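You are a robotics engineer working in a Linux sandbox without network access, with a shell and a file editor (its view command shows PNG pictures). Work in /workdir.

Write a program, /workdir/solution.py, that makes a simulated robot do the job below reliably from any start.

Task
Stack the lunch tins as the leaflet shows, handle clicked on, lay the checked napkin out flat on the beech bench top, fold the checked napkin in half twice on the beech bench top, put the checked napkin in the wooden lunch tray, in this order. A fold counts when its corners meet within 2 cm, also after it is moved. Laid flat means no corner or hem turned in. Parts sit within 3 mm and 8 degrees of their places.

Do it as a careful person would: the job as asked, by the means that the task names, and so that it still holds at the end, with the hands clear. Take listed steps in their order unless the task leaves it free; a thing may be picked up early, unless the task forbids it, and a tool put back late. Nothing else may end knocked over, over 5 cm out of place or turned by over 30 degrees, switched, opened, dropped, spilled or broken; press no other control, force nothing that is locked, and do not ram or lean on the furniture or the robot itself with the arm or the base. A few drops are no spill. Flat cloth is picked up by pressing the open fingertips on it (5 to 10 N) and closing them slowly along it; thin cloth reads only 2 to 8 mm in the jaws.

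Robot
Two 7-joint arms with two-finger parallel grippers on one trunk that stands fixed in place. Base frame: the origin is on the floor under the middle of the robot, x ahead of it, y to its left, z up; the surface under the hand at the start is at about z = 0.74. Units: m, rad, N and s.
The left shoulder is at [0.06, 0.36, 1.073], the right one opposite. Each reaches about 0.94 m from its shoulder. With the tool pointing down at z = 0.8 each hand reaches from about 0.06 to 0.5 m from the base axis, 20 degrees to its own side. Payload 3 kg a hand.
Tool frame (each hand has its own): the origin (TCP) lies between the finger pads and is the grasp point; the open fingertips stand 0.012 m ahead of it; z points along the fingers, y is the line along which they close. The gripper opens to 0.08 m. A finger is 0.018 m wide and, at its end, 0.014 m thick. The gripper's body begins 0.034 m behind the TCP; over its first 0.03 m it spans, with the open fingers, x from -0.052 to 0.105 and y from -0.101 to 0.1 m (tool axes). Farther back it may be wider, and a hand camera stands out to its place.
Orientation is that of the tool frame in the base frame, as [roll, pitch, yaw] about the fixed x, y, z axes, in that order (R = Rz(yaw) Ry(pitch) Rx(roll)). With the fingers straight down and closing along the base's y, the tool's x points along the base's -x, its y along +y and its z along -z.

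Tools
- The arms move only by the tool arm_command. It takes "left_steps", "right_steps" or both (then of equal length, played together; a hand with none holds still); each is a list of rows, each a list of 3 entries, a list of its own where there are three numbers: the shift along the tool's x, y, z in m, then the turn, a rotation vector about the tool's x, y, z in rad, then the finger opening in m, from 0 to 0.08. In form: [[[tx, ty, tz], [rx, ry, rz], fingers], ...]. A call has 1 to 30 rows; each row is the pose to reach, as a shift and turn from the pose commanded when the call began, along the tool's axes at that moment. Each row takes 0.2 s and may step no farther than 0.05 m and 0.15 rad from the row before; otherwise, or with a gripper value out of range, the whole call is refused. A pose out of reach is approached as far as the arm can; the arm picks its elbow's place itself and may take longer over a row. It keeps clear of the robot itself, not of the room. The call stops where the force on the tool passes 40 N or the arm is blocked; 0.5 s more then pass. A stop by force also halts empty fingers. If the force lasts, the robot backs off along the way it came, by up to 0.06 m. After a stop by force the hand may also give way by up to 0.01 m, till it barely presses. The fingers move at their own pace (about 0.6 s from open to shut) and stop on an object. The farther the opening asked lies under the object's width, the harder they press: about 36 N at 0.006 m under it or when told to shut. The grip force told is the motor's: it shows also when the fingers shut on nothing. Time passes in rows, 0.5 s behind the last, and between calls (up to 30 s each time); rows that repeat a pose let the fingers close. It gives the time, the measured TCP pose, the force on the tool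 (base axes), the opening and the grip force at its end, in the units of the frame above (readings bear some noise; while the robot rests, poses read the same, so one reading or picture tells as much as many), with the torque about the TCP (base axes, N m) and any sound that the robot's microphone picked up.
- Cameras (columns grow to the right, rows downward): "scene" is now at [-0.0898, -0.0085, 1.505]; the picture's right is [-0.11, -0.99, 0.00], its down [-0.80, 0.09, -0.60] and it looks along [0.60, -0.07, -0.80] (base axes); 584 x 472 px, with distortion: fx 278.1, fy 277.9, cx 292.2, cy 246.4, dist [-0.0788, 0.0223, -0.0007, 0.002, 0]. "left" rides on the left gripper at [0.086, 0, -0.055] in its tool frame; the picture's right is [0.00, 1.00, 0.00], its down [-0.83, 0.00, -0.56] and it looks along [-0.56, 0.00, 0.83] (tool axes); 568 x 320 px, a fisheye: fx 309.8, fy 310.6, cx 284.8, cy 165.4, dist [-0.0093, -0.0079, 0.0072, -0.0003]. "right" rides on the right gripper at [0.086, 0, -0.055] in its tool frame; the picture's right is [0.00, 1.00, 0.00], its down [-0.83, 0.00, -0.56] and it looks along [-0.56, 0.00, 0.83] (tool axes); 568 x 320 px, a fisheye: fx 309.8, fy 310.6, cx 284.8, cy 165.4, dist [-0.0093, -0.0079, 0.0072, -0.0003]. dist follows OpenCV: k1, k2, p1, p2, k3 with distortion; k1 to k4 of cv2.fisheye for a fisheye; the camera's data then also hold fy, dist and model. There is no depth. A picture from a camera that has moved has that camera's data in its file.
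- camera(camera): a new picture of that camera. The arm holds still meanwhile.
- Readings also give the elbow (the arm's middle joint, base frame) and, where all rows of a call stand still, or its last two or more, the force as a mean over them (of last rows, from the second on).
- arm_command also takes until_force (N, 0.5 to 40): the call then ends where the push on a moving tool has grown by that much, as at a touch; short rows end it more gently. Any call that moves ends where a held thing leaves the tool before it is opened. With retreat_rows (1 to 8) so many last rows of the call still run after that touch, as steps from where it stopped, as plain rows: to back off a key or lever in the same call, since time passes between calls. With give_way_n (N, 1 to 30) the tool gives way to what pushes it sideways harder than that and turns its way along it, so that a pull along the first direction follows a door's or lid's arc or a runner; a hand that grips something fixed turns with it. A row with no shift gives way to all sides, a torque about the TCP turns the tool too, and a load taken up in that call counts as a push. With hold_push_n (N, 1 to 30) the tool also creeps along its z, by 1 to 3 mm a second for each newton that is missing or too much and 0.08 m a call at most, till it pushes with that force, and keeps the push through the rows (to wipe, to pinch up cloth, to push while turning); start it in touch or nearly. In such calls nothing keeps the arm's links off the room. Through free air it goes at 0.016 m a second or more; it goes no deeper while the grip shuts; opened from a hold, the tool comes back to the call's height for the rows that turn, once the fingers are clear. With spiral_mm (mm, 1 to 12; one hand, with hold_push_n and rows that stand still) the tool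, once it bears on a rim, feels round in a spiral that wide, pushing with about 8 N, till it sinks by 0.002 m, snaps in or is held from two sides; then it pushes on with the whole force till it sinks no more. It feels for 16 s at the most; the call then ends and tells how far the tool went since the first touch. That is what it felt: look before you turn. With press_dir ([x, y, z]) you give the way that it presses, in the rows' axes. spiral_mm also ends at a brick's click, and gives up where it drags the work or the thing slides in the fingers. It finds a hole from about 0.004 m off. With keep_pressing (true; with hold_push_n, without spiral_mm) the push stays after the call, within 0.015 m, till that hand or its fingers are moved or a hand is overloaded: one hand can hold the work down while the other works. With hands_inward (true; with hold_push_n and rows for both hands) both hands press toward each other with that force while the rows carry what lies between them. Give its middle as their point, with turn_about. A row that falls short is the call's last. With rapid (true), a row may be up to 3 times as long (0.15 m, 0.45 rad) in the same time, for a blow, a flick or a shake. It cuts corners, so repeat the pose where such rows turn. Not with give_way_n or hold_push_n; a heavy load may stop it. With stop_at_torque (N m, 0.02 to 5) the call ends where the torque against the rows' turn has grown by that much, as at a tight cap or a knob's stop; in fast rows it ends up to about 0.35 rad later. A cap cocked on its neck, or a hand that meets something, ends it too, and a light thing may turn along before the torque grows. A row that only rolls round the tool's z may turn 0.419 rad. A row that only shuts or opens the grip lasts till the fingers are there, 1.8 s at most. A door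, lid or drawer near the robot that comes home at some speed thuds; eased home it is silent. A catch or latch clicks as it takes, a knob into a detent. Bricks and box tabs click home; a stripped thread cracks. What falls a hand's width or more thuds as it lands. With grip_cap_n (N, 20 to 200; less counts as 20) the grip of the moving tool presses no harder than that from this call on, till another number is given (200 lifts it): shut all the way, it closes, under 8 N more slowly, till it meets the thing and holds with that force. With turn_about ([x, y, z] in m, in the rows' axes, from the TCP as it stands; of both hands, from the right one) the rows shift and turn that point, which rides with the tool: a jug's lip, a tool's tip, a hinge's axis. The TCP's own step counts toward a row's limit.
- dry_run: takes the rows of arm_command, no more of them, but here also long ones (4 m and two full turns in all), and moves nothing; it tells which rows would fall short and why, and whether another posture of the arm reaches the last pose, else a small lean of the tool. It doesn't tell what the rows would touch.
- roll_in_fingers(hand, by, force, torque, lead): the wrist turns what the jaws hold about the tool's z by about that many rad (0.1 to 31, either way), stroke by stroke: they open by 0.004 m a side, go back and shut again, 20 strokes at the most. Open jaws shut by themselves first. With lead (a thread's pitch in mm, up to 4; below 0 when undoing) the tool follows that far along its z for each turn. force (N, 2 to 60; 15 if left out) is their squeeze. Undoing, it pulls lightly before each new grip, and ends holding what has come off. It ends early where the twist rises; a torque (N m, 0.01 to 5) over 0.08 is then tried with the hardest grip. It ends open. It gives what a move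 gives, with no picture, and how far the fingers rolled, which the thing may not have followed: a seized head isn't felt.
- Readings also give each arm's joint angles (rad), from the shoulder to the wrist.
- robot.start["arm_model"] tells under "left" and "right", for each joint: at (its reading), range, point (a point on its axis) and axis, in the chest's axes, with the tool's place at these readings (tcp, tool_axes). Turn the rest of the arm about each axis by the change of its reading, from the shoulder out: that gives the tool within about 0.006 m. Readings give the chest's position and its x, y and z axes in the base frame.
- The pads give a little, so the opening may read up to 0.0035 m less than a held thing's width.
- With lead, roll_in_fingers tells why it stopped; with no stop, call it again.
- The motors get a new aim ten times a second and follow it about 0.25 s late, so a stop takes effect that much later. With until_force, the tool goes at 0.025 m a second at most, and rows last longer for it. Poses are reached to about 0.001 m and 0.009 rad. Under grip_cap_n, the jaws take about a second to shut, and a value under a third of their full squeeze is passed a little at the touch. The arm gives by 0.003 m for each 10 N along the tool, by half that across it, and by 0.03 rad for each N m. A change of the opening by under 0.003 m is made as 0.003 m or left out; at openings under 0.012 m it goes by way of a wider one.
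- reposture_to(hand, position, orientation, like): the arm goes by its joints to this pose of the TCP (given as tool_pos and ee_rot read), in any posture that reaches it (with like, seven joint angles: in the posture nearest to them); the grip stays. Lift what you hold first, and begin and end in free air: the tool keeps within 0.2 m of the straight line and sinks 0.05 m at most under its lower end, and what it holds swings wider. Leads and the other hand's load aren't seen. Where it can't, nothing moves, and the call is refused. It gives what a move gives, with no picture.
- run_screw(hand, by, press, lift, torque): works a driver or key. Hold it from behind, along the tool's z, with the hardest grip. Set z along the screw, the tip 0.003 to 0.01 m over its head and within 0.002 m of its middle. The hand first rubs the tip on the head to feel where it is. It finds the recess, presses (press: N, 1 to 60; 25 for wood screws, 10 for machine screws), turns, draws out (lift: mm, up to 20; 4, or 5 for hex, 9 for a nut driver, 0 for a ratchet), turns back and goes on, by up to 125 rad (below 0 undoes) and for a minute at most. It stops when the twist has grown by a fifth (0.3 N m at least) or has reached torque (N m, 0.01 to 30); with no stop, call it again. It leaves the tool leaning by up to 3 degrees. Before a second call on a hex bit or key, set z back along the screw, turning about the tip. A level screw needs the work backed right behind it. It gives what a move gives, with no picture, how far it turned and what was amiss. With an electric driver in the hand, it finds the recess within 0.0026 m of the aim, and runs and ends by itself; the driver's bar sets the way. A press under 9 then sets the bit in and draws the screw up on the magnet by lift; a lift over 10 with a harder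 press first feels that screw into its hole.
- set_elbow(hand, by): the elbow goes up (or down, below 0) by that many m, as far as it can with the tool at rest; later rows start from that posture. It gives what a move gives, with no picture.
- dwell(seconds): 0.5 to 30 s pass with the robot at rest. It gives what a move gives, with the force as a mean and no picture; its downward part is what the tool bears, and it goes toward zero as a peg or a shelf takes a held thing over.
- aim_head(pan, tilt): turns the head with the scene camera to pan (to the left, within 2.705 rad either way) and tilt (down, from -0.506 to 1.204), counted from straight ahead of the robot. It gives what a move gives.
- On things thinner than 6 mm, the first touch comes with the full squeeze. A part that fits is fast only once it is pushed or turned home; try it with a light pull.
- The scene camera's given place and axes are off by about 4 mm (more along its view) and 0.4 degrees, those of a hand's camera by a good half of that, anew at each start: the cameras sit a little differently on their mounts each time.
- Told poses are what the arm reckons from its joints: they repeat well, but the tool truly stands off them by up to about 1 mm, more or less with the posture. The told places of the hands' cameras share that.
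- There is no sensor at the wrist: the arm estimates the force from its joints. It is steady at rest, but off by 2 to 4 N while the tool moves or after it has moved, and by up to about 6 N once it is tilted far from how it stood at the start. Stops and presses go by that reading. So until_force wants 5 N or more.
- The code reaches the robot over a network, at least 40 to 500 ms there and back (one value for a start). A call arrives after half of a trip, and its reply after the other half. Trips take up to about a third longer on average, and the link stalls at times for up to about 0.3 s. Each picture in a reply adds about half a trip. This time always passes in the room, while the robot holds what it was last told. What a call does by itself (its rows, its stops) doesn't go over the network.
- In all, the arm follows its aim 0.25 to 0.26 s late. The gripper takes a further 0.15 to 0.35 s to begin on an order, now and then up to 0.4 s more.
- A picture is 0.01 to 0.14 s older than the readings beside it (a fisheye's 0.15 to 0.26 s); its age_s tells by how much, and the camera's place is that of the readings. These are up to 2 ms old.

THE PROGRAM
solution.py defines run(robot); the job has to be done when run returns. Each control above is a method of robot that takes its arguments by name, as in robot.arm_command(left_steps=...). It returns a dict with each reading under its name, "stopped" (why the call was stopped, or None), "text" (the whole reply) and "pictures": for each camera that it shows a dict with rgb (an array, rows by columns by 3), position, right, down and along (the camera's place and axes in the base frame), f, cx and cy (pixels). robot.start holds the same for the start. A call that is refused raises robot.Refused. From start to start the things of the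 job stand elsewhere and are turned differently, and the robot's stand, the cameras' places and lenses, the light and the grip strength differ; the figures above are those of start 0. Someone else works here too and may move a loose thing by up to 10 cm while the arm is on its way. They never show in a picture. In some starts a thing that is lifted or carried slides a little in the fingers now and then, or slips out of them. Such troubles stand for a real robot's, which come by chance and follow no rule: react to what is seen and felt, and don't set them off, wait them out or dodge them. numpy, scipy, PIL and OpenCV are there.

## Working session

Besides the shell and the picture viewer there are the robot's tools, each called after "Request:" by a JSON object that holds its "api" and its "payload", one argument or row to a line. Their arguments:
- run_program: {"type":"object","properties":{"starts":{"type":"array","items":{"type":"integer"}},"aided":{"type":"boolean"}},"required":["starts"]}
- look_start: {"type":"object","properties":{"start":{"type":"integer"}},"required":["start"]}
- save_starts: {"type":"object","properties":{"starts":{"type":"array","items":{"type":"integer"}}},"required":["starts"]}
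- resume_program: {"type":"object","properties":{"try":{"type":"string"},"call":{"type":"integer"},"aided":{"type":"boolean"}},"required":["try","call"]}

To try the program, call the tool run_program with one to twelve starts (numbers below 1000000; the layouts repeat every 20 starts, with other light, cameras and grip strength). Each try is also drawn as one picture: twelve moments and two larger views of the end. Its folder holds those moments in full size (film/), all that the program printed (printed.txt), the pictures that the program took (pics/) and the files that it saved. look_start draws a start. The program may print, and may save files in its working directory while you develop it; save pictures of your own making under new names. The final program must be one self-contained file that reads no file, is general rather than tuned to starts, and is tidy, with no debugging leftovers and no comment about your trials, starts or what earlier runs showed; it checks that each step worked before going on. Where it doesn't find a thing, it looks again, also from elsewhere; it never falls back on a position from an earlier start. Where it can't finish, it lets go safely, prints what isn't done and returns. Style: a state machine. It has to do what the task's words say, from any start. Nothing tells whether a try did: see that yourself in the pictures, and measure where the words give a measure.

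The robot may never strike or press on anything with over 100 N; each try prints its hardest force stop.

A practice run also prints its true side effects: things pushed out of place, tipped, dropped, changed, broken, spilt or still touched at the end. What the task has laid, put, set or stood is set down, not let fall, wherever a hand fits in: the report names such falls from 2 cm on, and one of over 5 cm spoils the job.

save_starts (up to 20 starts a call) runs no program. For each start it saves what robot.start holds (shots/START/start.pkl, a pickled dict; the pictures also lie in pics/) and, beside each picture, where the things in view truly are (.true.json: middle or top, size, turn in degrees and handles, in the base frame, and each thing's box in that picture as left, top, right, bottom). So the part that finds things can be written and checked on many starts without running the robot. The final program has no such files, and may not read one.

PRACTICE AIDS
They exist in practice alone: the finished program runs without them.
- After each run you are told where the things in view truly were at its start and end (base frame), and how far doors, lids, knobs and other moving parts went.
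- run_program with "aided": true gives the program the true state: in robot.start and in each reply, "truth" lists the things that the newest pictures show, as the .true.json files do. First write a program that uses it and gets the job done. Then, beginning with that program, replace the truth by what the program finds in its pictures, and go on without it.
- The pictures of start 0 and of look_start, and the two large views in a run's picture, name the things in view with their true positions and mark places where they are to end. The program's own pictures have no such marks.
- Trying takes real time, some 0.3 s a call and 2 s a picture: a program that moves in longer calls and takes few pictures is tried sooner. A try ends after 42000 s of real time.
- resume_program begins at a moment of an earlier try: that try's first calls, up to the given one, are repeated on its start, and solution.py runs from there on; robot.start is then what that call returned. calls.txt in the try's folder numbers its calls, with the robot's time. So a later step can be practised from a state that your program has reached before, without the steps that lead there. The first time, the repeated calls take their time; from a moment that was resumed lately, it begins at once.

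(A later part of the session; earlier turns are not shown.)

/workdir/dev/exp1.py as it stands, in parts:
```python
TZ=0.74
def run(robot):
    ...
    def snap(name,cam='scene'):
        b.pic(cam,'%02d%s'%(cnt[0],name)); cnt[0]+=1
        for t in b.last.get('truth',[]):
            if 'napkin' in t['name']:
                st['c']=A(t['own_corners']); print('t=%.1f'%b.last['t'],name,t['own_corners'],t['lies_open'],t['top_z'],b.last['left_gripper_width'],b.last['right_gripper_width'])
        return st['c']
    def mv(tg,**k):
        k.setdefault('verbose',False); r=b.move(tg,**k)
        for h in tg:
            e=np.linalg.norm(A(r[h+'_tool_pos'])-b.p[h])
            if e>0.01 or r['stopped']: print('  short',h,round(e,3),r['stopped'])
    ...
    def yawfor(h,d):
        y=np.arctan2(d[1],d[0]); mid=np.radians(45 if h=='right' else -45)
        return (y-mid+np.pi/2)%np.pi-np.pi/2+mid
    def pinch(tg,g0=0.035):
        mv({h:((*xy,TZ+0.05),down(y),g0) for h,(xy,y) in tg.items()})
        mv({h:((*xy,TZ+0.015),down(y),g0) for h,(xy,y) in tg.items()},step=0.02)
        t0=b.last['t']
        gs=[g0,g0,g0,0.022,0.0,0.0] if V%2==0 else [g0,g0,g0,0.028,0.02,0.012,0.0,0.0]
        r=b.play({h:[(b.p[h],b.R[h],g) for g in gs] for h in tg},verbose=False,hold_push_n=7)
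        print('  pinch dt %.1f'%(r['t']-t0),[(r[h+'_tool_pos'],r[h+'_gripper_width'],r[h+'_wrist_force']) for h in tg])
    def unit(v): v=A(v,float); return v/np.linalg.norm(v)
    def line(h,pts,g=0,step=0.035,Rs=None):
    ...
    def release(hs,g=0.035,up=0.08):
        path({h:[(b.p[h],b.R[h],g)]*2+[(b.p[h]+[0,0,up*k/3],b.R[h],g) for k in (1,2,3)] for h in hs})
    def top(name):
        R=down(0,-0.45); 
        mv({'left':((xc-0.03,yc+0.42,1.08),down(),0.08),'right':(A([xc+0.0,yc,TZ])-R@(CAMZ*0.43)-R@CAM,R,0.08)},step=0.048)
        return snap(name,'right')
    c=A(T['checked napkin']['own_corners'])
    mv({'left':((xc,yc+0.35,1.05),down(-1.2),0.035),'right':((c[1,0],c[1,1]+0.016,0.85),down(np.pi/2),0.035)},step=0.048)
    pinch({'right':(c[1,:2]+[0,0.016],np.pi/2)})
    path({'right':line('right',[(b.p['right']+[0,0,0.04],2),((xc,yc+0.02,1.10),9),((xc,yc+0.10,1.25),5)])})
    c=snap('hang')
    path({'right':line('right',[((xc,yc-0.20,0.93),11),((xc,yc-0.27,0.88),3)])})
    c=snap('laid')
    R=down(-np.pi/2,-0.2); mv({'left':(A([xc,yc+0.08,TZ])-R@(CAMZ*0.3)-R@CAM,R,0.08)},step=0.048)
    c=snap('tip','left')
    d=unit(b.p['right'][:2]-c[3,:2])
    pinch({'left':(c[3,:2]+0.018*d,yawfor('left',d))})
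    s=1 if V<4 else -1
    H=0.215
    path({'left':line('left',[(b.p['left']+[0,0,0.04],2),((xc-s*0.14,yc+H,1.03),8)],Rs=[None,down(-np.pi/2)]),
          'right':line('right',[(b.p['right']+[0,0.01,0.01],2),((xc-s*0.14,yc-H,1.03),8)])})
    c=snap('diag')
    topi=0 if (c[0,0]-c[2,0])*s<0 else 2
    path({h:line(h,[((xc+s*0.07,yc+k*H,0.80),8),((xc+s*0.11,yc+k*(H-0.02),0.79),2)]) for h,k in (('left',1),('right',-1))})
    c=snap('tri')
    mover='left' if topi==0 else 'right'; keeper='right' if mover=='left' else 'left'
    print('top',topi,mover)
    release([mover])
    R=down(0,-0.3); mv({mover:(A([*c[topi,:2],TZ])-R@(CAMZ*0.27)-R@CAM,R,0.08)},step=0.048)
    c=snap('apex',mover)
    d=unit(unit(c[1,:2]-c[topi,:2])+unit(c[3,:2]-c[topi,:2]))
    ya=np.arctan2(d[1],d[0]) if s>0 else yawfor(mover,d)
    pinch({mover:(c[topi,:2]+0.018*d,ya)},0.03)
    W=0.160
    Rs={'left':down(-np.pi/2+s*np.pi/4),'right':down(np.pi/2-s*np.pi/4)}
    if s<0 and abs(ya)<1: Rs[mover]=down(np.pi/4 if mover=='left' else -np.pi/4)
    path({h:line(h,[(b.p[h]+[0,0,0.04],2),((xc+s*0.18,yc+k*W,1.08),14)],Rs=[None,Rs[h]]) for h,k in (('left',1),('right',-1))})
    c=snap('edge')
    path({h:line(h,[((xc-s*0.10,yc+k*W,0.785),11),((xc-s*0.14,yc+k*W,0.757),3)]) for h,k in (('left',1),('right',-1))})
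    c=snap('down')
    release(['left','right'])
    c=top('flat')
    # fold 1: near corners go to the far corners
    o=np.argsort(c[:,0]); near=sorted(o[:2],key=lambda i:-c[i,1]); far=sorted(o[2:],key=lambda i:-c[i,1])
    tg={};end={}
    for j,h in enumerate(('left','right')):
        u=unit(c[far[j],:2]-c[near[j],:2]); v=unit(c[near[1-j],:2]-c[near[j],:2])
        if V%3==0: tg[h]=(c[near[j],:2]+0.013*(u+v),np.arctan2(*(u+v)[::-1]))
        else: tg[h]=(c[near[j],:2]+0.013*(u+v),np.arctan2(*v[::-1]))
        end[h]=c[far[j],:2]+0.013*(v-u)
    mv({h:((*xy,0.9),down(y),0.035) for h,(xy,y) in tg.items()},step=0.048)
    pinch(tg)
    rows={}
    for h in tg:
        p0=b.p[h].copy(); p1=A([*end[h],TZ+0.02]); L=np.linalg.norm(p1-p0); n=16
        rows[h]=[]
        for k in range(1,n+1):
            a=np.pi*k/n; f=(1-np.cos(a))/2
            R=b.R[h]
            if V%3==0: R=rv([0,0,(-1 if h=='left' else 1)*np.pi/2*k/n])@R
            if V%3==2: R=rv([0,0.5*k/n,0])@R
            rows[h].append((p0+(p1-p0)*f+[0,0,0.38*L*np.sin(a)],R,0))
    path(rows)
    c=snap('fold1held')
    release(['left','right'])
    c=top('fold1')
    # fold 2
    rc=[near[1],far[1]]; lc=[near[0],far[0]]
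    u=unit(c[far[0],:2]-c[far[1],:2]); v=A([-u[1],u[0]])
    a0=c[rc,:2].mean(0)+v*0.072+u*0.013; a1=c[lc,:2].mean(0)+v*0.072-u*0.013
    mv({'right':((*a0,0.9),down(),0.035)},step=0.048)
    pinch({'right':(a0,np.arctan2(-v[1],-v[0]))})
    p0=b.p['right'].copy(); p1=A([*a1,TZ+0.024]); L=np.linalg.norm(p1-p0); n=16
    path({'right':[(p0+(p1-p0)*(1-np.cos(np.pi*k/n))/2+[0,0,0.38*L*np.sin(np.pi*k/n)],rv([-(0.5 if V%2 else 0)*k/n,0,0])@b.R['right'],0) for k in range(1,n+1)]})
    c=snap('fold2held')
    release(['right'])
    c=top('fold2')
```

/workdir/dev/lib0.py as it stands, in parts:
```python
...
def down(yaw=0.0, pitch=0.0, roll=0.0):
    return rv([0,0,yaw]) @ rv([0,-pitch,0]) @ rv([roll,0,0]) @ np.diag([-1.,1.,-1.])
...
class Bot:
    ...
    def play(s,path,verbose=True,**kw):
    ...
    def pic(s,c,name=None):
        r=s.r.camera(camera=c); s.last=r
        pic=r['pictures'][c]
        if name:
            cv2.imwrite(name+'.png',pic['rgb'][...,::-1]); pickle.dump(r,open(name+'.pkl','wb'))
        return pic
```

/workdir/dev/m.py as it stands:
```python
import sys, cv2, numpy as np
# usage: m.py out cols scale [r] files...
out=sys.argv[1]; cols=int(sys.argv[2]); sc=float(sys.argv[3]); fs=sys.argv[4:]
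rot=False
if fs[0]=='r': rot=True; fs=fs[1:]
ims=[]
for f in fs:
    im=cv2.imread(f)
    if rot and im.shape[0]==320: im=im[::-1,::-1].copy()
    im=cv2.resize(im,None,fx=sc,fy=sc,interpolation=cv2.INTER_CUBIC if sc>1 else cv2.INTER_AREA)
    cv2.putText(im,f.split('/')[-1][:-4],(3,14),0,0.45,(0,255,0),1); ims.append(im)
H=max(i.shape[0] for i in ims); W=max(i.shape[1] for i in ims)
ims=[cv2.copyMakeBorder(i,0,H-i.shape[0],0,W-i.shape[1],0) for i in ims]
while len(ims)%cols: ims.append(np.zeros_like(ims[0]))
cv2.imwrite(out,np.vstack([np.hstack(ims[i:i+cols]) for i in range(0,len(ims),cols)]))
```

Request:
{"api": "run_program", "payload": {
  "starts": [0,7,8,13,14,18],
  "aided": true
}}

```text
start 0: the program crashed; ended at 12 s after 6 calls; force stops 0; side effects: none; picture: runs/006_start0/film.png
truly, at the start (base frame, m): green lunch carrier middle [0.414, 0.235, 0.831], turned -83.0 degrees; yellow enamel tin middle [0.37, 0.395, 0.774], turned -83.0 degrees; red enamel tin middle [0.499, 0.41, 0.774], turned -83.0 degrees; white enamel lid middle [0.543, 0.25, 0.767], turned -83.0 degrees; wooden carrier handle middle [0.596, 0.414, 0.76], turned -83.0 degrees; checked napkin middle [0.49, -0.081, 0.77], its own corners [[0.524, -0.099, 0.741], [0.477, -0.206, 0.741], [0.551, -0.085, 0.786], [0.416, 0.056, 0.768]], 20% lying open; beech bench top top [0.63, -0.08, 0.74], turned -90.0 degrees; lunch tray top [0.397, -0.402, 0.745], turned -100.0 degrees; brown prep board middle [0.474, 0.325, 0.746], turned -83.0 degrees; lunch tins leaflet middle [0.859, 0.248, 0.873], turned -88.0 degrees; oblong dish middle [0.66, -0.51, 0.75], turned -90.0 degrees; olive soap middle [0.74, -0.51, 0.754], turned -90.0 degrees; wooden lunch tray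 middle [0.397, -0.402, 0.755], turned -100.0 degrees
truly, at the end (base frame, m): green lunch carrier middle [0.414, 0.235, 0.831], turned -83.0 degrees; yellow enamel tin middle [0.37, 0.395, 0.774], turned -83.0 degrees; red enamel tin middle [0.499, 0.41, 0.774], turned -83.0 degrees; white enamel lid middle [0.543, 0.25, 0.767], turned -83.0 degrees; wooden carrier handle middle [0.596, 0.414, 0.76], turned -83.0 degrees; checked napkin middle [0.489, -0.082, 0.768], its own corners [[0.524, -0.099, 0.741], [0.473, -0.209, 0.741], [0.549, -0.086, 0.788], [0.416, 0.056, 0.767]], 20% lying open; beech bench top top [0.63, -0.08, 0.74], turned -90.0 degrees; lunch tray top [0.397, -0.402, 0.745], turned -100.0 degrees; brown prep board middle [0.474, 0.325, 0.746], turned -83.0 degrees
V 0 0.44 -0.05564588376296929 0.40467880911106824
  pinch dt 2.6 [([0.478, -0.1904, 0.7532], 0.0, [-0.6, -0.9, 6.2])]
Traceback (most recent call last):
  File "solution.py", line 111, in run
    c=snap('hang')
  File "solution.py", line 73, in snap
    st['c']=A(t['own_corners']); print('t=%.1f'%b.last['t'],name,t['own_corners'],t['lies_open'],t['top_z'],b.last['left_gripper_width'],b.last['right_gripper_width'])
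                                                ~~~~~~^^^^^
KeyError: 't'

start 7: the program crashed; ended at 18 s after 6 calls; force stops 0; side effects: none; picture: runs/006_start7/film.png
truly, at the start (base frame, m): green lunch carrier middle [0.422, 0.166, 0.831], turned -94.0 degrees; yellow enamel tin middle [0.407, 0.331, 0.774], turned -94.0 degrees; red enamel tin middle [0.537, 0.323, 0.774], turned -94.0 degrees; white enamel lid middle [0.551, 0.158, 0.767], turned -94.0 degrees; wooden carrier handle middle [0.648, 0.299, 0.76], turned -94.0 degrees; checked napkin middle [0.54, -0.131, 0.77], its own corners [[0.574, -0.149, 0.741], [0.527, -0.256, 0.741], [0.601, -0.135, 0.786], [0.466, 0.006, 0.768]], 20% lying open; beech bench top top [0.68, -0.13, 0.74], turned -90.0 degrees; lunch tray top [0.44, -0.491, 0.745], turned -82.0 degrees; brown prep board middle [0.497, 0.243, 0.746], turned -94.0 degrees; lunch tins leaflet middle [0.949, 0.153, 0.873], turned -92.0 degrees; wooden lunch tray middle [0.44, -0.491, 0.755], turned -82.0 degrees; oblong dish middle [0.71, -0.56, 0.75], turned -90.0 degrees
truly, at the end (base frame, m): green lunch carrier middle [0.422, 0.166, 0.831], turned -94.0 degrees; yellow enamel tin middle [0.407, 0.331, 0.774], turned -94.0 degrees; red enamel tin middle [0.537, 0.323, 0.774], turned -94.0 degrees; white enamel lid middle [0.551, 0.158, 0.767], turned -94.0 degrees; wooden carrier handle middle [0.648, 0.299, 0.76], turned -94.0 degrees; checked napkin middle [0.539, -0.132, 0.769], its own corners [[0.574, -0.149, 0.741], [0.522, -0.258, 0.741], [0.6, -0.135, 0.788], [0.466, 0.006, 0.767]], 20% lying open; beech bench top top [0.68, -0.13, 0.74], turned -90.0 degrees; lunch tray top [0.44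, -0.491, 0.745], turned -82.0 degrees; brown prep board middle [0.497, 0.243, 0.746], turned -94.0 degrees
V 1 0.49000000000000005 -0.13911917173821783 0.42269577579517176
  pinch dt 7.9 [([0.5275, -0.2392, 0.7538], 0.001, [0.0, -0.6, 7.2])]
Traceback (most recent call last):
  File "solution.py", line 111, in run
    c=snap('hang')
  File "solution.py", line 73, in snap
    st['c']=A(t['own_corners']); print('t=%.1f'%b.last['t'],name,t['own_corners'],t['lies_open'],t['top_z'],b.last['left_gripper_width'],b.last['right_gripper_width'])
                                                ~~~~~~^^^^^
KeyError: 't'

start 8: the program crashed; ended at 14 s after 6 calls; force stops 0; side effects: none; picture: runs/006_start8/film.png
truly, at the start (base frame, m): green lunch carrier middle [0.478, 0.193, 0.831], turned -96.0 degrees; yellow enamel tin middle [0.47, 0.358, 0.774], turned -96.0 degrees; red enamel tin middle [0.599, 0.345, 0.774], turned -96.0 degrees; white enamel lid middle [0.608, 0.18, 0.767], turned -96.0 degrees; wooden carrier handle middle [0.695, 0.328, 0.76], turned -96.0 degrees; checked napkin middle [0.59, -0.131, 0.77], its own corners [[0.624, -0.149, 0.741], [0.577, -0.256, 0.741], [0.651, -0.135, 0.786], [0.516, 0.006, 0.768]], 20% lying open; beech bench top top [0.73, -0.13, 0.74], turned -90.0 degrees; lunch tray top [0.497, -0.469, 0.745], turned -92.0 degrees; brown prep board middle [0.556, 0.267, 0.746], turned -96.0 degrees; wooden lunch tray middle [0.497, -0.469, 0.755], turned -92.0 degrees; oblong dish middle [0.76, -0.56, 0.75], turned -90.0 degrees
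truly, at the end (base frame, m): green lunch carrier middle [0.478, 0.193, 0.831], turned -96.0 degrees; yellow enamel tin middle [0.47, 0.358, 0.774], turned -96.0 degrees; red enamel tin middle [0.599, 0.345, 0.774], turned -96.0 degrees; white enamel lid middle [0.608, 0.18, 0.767], turned -96.0 degrees; wooden carrier handle middle [0.695, 0.328, 0.76], turned -96.0 degrees; checked napkin middle [0.588, -0.132, 0.768], its own corners [[0.624, -0.15, 0.741], [0.564, -0.257, 0.741], [0.649, -0.136, 0.788], [0.516, 0.006, 0.768]], 20% lying open; beech bench top top [0.73, -0.13, 0.74], turned -90.0 degrees; lunch tray top [0.497, -0.469, 0.745], turned -92.0 degrees; brown prep board middle [0.556, 0.267, 0.746], turned -96.0 degrees
V 2 0.54 -0.12436660926757834 0.4310371037716601
  pinch dt 3.4 [([0.578, -0.2399, 0.7534], 0.0, [0.4, -1.8, 5.6])]
Traceback (most recent call last):
  File "solution.py", line 111, in run
    c=snap('hang')
  File "solution.py", line 73, in snap
    st['c']=A(t['own_corners']); print('t=%.1f'%b.last['t'],name,t['own_corners'],t['lies_open'],t['top_z'],b.last['left_gripper_width'],b.last['right_gripper_width'])
                                                ~~~~~~^^^^^
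KeyError: 't'

start 13: the program crashed; ended at 17 s after 6 calls; force stops 0; side effects: none; picture: runs/006_start13/film.png
truly, at the start (base frame, m): green lunch carrier middle [0.367, 0.26, 0.831], turned -93.0 degrees; yellow enamel tin middle [0.352, 0.425, 0.774], turned -93.0 degrees; red enamel tin middle [0.481, 0.418, 0.774], turned -93.0 degrees; white enamel lid middle [0.497, 0.253, 0.767], turned -93.0 degrees; wooden carrier handle middle [0.578, 0.406, 0.76], turned -93.0 degrees; checked napkin middle [0.49, -0.081, 0.77], its own corners [[0.524, -0.099, 0.741], [0.477, -0.206, 0.741], [0.551, -0.085, 0.786], [0.416, 0.056, 0.768]], 20% lying open; beech bench top top [0.63, -0.08, 0.74], turned -90.0 degrees; lunch tray top [0.4, -0.443, 0.745], turned -86.0 degrees; brown prep board middle [0.442, 0.338, 0.746], turned -93.0 degrees; lunch tins leaflet middle [0.807, 0.283, 0.873], turned -93.0 degrees; wooden lunch tray middle [0.4, -0.443, 0.755], turned -86.0 degrees
truly, at the end (base frame, m): green lunch carrier middle [0.367, 0.26, 0.831], turned -93.0 degrees; yellow enamel tin middle [0.352, 0.425, 0.774], turned -93.0 degrees; red enamel tin middle [0.481, 0.418, 0.774], turned -93.0 degrees; white enamel lid middle [0.497, 0.253, 0.767], turned -93.0 degrees; wooden carrier handle middle [0.578, 0.406, 0.76], turned -93.0 degrees; checked napkin middle [0.489, -0.082, 0.768], its own corners [[0.524, -0.099, 0.741], [0.468, -0.208, 0.741], [0.55, -0.085, 0.788], [0.416, 0.056, 0.767]], 20% lying open; beech bench top top [0.63, -0.08, 0.74], turned -90.0 degrees; lunch tray top [0.4, -0.443, 0.745], turned -86.0 degrees; brown prep board middle [0.442, 0.338, 0.746], turned -93.0 degrees; lunch tins leaflet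 middle [0.807, 0.283, 0.873], turned -93.0 degrees
V 3 0.44 -0.07003800783956445 0.4797670585599233
  pinch dt 8.0 [([0.4779, -0.1896, 0.7535], 0.0014, [0.4, 0.8, 7.2])]
Traceback (most recent call last):
  File "solution.py", line 111, in run
    c=snap('hang')
  File "solution.py", line 73, in snap
    st['c']=A(t['own_corners']); print('t=%.1f'%b.last['t'],name,t['own_corners'],t['lies_open'],t['top_z'],b.last['left_gripper_width'],b.last['right_gripper_width'])
                                                ~~~~~~^^^^^
KeyError: 't'

start 14: the program crashed; ended at 15 s after 6 calls; force stops 0; side effects: none; picture: runs/006_start14/film.png
truly, at the start (base frame, m): green lunch carrier middle [0.425, 0.258, 0.831], turned -90.0 degrees; yellow enamel tin middle [0.4, 0.422, 0.774], turned -90.0 degrees; red enamel tin middle [0.53, 0.422, 0.774], turned -90.0 degrees; white enamel lid middle [0.555, 0.258, 0.767], turned -90.0 degrees; wooden carrier handle middle [0.654, 0.326, 0.76], turned 104.0 degrees; checked napkin middle [0.54, -0.031, 0.77], its own corners [[0.574, -0.049, 0.741], [0.527, -0.156, 0.741], [0.601, -0.035, 0.786], [0.466, 0.106, 0.768]], 20% lying open; beech bench top top [0.68, -0.03, 0.74], turned -90.0 degrees; lunch tray top [0.459, -0.387, 0.745], turned -98.0 degrees; brown prep board middle [0.495, 0.34, 0.746], turned -90.0 degrees; wooden lunch tray middle [0.459, -0.387, 0.755], turned -98.0 degrees; lunch tins leaflet middle [0.899, 0.214, 0.873], turned -87.0 degrees; oblong dish middle [0.71, -0.46, 0.75], turned -90.0 degrees; olive soap middle [0.79, -0.46, 0.754], turned -90.0 degrees
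truly, at the end (base frame, m): green lunch carrier middle [0.425, 0.258, 0.831], turned -90.0 degrees; yellow enamel tin middle [0.4, 0.422, 0.774], turned -90.0 degrees; red enamel tin middle [0.53, 0.422, 0.774], turned -90.0 degrees; white enamel lid middle [0.555, 0.258, 0.767], turned -90.0 degrees; wooden carrier handle middle [0.654, 0.326, 0.76], turned 104.0 degrees; checked napkin middle [0.539, -0.032, 0.768], its own corners [[0.574, -0.049, 0.741], [0.521, -0.158, 0.741], [0.599, -0.036, 0.788], [0.466, 0.106, 0.768]], 20% lying open; beech bench top top [0.68, -0.03, 0.74], turned -90.0 degrees; lunch tray top [0.459, -0.387, 0.745], turned -98.0 degrees; brown prep board middle [0.495, 0.34, 0.746], turned -90.0 degrees
V 4 0.49000000000000005 -0.03323352981790187 0.4264670596358037
  pinch dt 4.0 [([0.5285, -0.1394, 0.7537], 0.0, [0.4, 0.0, 6.8])]
Traceback (most recent call last):
  File "solution.py", line 111, in run
    c=snap('hang')
  File "solution.py", line 73, in snap
    st['c']=A(t['own_corners']); print('t=%.1f'%b.last['t'],name,t['own_corners'],t['lies_open'],t['top_z'],b.last['left_gripper_width'],b.last['right_gripper_width'])
                                                ~~~~~~^^^^^
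KeyError: 't'

start 18: the program crashed; ended at 18 s after 6 calls; force stops 0; side effects: none; picture: runs/006_start18/film.png
truly, at the start (base frame, m): green lunch carrier middle [0.38, 0.133, 0.831], turned -99.0 degrees; yellow enamel tin middle [0.38, 0.299, 0.774], turned -99.0 degrees; red enamel tin middle [0.508, 0.279, 0.774], turned -99.0 degrees; white enamel lid middle [0.508, 0.113, 0.767], turned -99.0 degrees; wooden carrier handle middle [0.603, 0.257, 0.76], turned -99.0 degrees; checked napkin middle [0.49, -0.181, 0.77], its own corners [[0.524, -0.199, 0.741], [0.477, -0.306, 0.741], [0.551, -0.185, 0.786], [0.416, -0.044, 0.768]], 20% lying open; beech bench top top [0.63, -0.18, 0.74], turned -90.0 degrees; lunch tray top [0.387, -0.536, 0.745], turned -95.0 degrees; brown prep board middle [0.461, 0.203, 0.746], turned -99.0 degrees; wooden lunch tray middle [0.387, -0.536, 0.755], turned -95.0 degrees; lunch tins leaflet middle [0.874, 0.17, 0.873], turned -93.0 degrees
truly, at the end (base frame, m): green lunch carrier middle [0.38, 0.133, 0.831], turned -99.0 degrees; yellow enamel tin middle [0.38, 0.299, 0.774], turned -99.0 degrees; red enamel tin middle [0.508, 0.279, 0.774], turned -99.0 degrees; white enamel lid middle [0.508, 0.113, 0.767], turned -99.0 degrees; wooden carrier handle middle [0.603, 0.257, 0.76], turned -99.0 degrees; checked napkin middle [0.489, -0.182, 0.768], its own corners [[0.524, -0.2, 0.741], [0.468, -0.307, 0.741], [0.55, -0.185, 0.787], [0.416, -0.044, 0.767]], 20% lying open; beech bench top top [0.63, -0.18, 0.74], turned -90.0 degrees; lunch tray top [0.387, -0.536, 0.745], turned -95.0 degrees; brown prep board middle [0.461, 0.203, 0.746], turned -99.0 degrees
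V 5 0.44 -0.19052879800046527 0.4209382981976126
  pinch dt 7.9 [([0.4776, -0.2895, 0.7536], 0.0017, [0.5, -0.8, 6.9])]
Traceback (most recent call last):
  File "solution.py", line 111, in run
    c=snap('hang')
  File "solution.py", line 73, in snap
    st['c']=A(t['own_corners']); print('t=%.1f'%b.last['t'],name,t['own_corners'],t['lies_open'],t['top_z'],b.last['left_gripper_width'],b.last['right_gripper_width'])
                                                ~~~~~~^^^^^
KeyError: 't'
```

```bash
cd /workdir
ls runs/006_start13/film; cat runs/006_start13/calls.txt; python3 dev/m.py dev/a.png 3 0.7 $(ls runs/006_start13/film/* | sed -n '4,9p')
```

```text
00_0s.png
01_0s.png
02_5s.png
03_5s.png
04_5s.png
05_13s.png
06_13s.png
07_17s.png
08_17s.png
09_17s.png
10_17s.png
11_17s.png
1 3.2 s arm_command
2 4.2 s arm_command
3 5.2 s arm_command
4 13.2 s arm_command
5 17.0 s arm_command
6 17.1 s camera
```

View /workdir/dev/a.png

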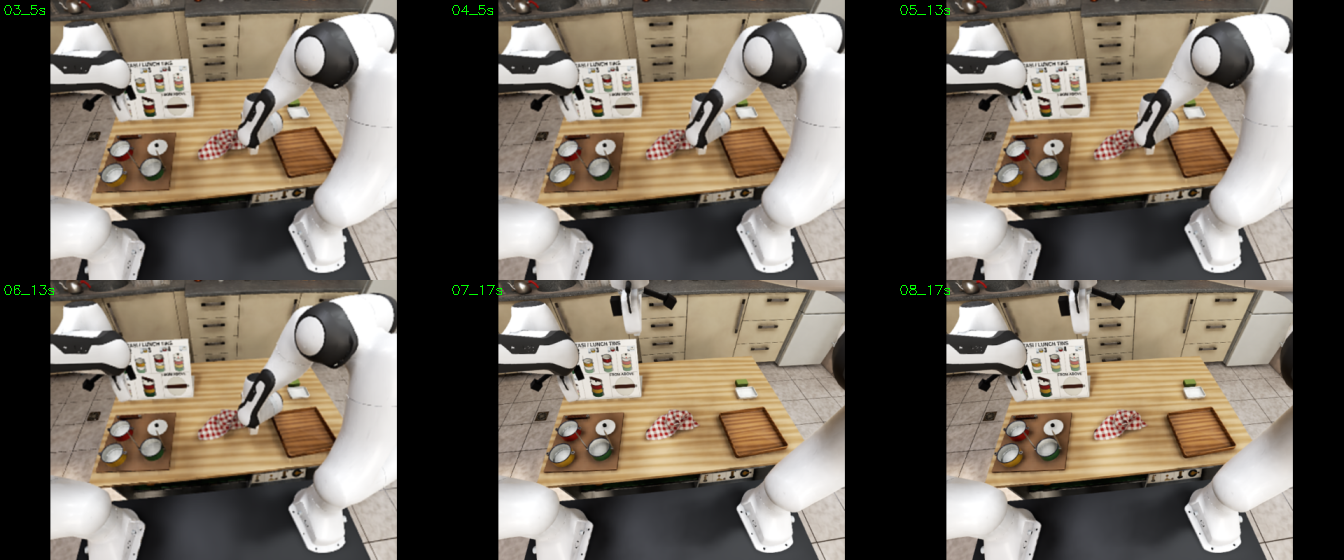

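```bash
cd /workdir; python3 - <<'E'
s=open('dev/exp1.py').read()
s=s.replace("print('t=%.1f'%b.last['t'],name,t['own_corners'],t['lies_open'],t['top_z'],b.last['left_gripper_width'],b.last['right_gripper_width'])","print('t=%.1f'%b.last['t'],name,t['own_corners'],t['lies_open'],t['top_z'])")
s=s.replace("for t in b.last.get('truth',[]):","for t in b.shot.get('truth',[]):")
a=s.index("    def pinch(tg"); e=s.index("    def unit(v)")
s=s[:a]+'''    def pinch(tg,g0=None):
        # tg: hand -> (corner index or None, point, inward dir, yaw or None)
        depth,g0,mode,along=[(.025,.04,'steps',0),(.025,.03,'few',0),(.025,.04,'cap',0),(.022,.03,'steps',1),(.03,.04,'fast',0),(.02,.025,'steps',0)][V]
        todo=dict(tg)
        for attempt in range(3):
            P={}
            for h,(i,xy,d,y) in todo.items():
                if i is not None and attempt: xy=st['c'][i,:2]
                if y is None: y=yawfor(h,[-d[1],d[0]] if along else d)
                P[h]=(A(xy)+A(d)*depth*(1 if i is not None else 0.7),y)
            mv({h:((*xy,TZ+0.05),down(y),g0) for h,(xy,y) in P.items()})
            mv({h:((*xy,TZ+0.015),down(y),g0) for h,(xy,y) in P.items()},step=0.02)
            h0=list(P)[0]; t0=b.last['t']
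            if cnt[0]<8: snap('pre',h0)
            gs={'steps':list(np.arange(g0-0.004,0.001,-0.004))+[0,0],'few':[0.022,0.014,0,0],'cap':[0,0,0],'fast':[0,0,0]}[mode]
            kw={'grip_cap_n':40} if mode=='cap' else {}
            r=b.play({h:[(b.p[h],b.R[h],g) for g in [g0]*3+gs] for h in P},verbose=False,hold_push_n=7,**kw)
            w0=[r[h+'_gripper_width'] for h in P]; dt=r['t']-t0
            mv({h:(b.p[h]+[0,0,0.03],None,0) for h in P},step=0.01)
            c=snap('pinched',h0)
            print('  PINCH',attempt,depth,g0,mode,along,'dt %.1f'%dt,w0,[b.last[h+'_gripper_width'] for h in P])
            for h in list(todo):
                if (c[:,2].max()>0.755 if todo[h][0] is None else c[todo[h][0],2]>0.755) and b.last[h+'_gripper_width']>0.0005: del todo[h]
            if not todo: return
            depth,g0,mode,along=0.028+0.005*attempt,0.04,'steps',0
        raise SystemExit('no pinch')
'''+s[e:]
s=s.replace("pinch({'right':(c[1,:2]+[0,0.016],np.pi/2)})","pinch({'right':(1,c[1,:2],[0.28,0.96],None)})")
s=s.replace("pinch({'left':(c[3,:2]+0.018*d,yawfor('left',d))})","pinch({'left':(3,c[3,:2],d,None)})")
s=s.replace("pinch({mover:(c[topi,:2]+0.018*d,ya)},0.03)","pinch({mover:(topi,c[topi,:2],d,ya)})")
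s=s.replace("tg[h]=(c[near[j],:2]+0.013*(u+v),np.arctan2(*(u+v)[::-1]))","tg[h]=(near[j],c[near[j],:2],unit(u+v),np.arctan2(*(u+v)[::-1]))")
s=s.replace("tg[h]=(c[near[j],:2]+0.013*(u+v),np.arctan2(*v[::-1]))","tg[h]=(near[j],c[near[j],:2],unit(u+v),np.arctan2(*v[::-1]))")
s=s.replace("+0.013*(v-u)","+0.017*(v-u)")
s=s.replace("mv({h:((*xy,0.9),down(y),0.035) for h,(xy,y) in tg.items()},step=0.048)","mv({h:((*xy,0.9),down(y),0.035) for h,(i,xy,d,y) in tg.items()},step=0.048)")
s=s.replace("v*0.072+u*0.013; a1=c[lc,:2].mean(0)+v*0.072-u*0.013","v*0.072; a1=c[lc,:2].mean(0)+v*0.072-u*0.017")
s=s.replace("pinch({'right':(a0,np.arctan2(-v[1],-v[0]))})","pinch({'right':(None,a0,u,np.arctan2(-v[1],-v[0]))})")
s=s.replace("H=0.215","H=0.208").replace("W=0.160","W=0.156")
s=s.replace("p0=b.p[h].copy(); p1=A([*end[h],TZ+0.02])","p0=b.p[h].copy(); p1=A([*end[h],TZ+0.02])")
open('dev/exp1.py','w').write(s)
s=open('dev/lib0.py').read()
s=s.replace("r=s.r.camera(camera=c); s.last=r","r=s.r.camera(camera=c); s.shot=r; r['readings']={k:v for k,v in s.last.items() if k!='pictures'}")
open('dev/lib0.py','w').write(s)
E
cat dev/lib0.py dev/exp1.py > solution.py; grep -n "v=A(\[-u" solution.py; python3 -c "import solution"
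```

```text
188:    u=unit(c[far[0],:2]-c[far[1],:2]); v=A([-u[1],u[0]])
```

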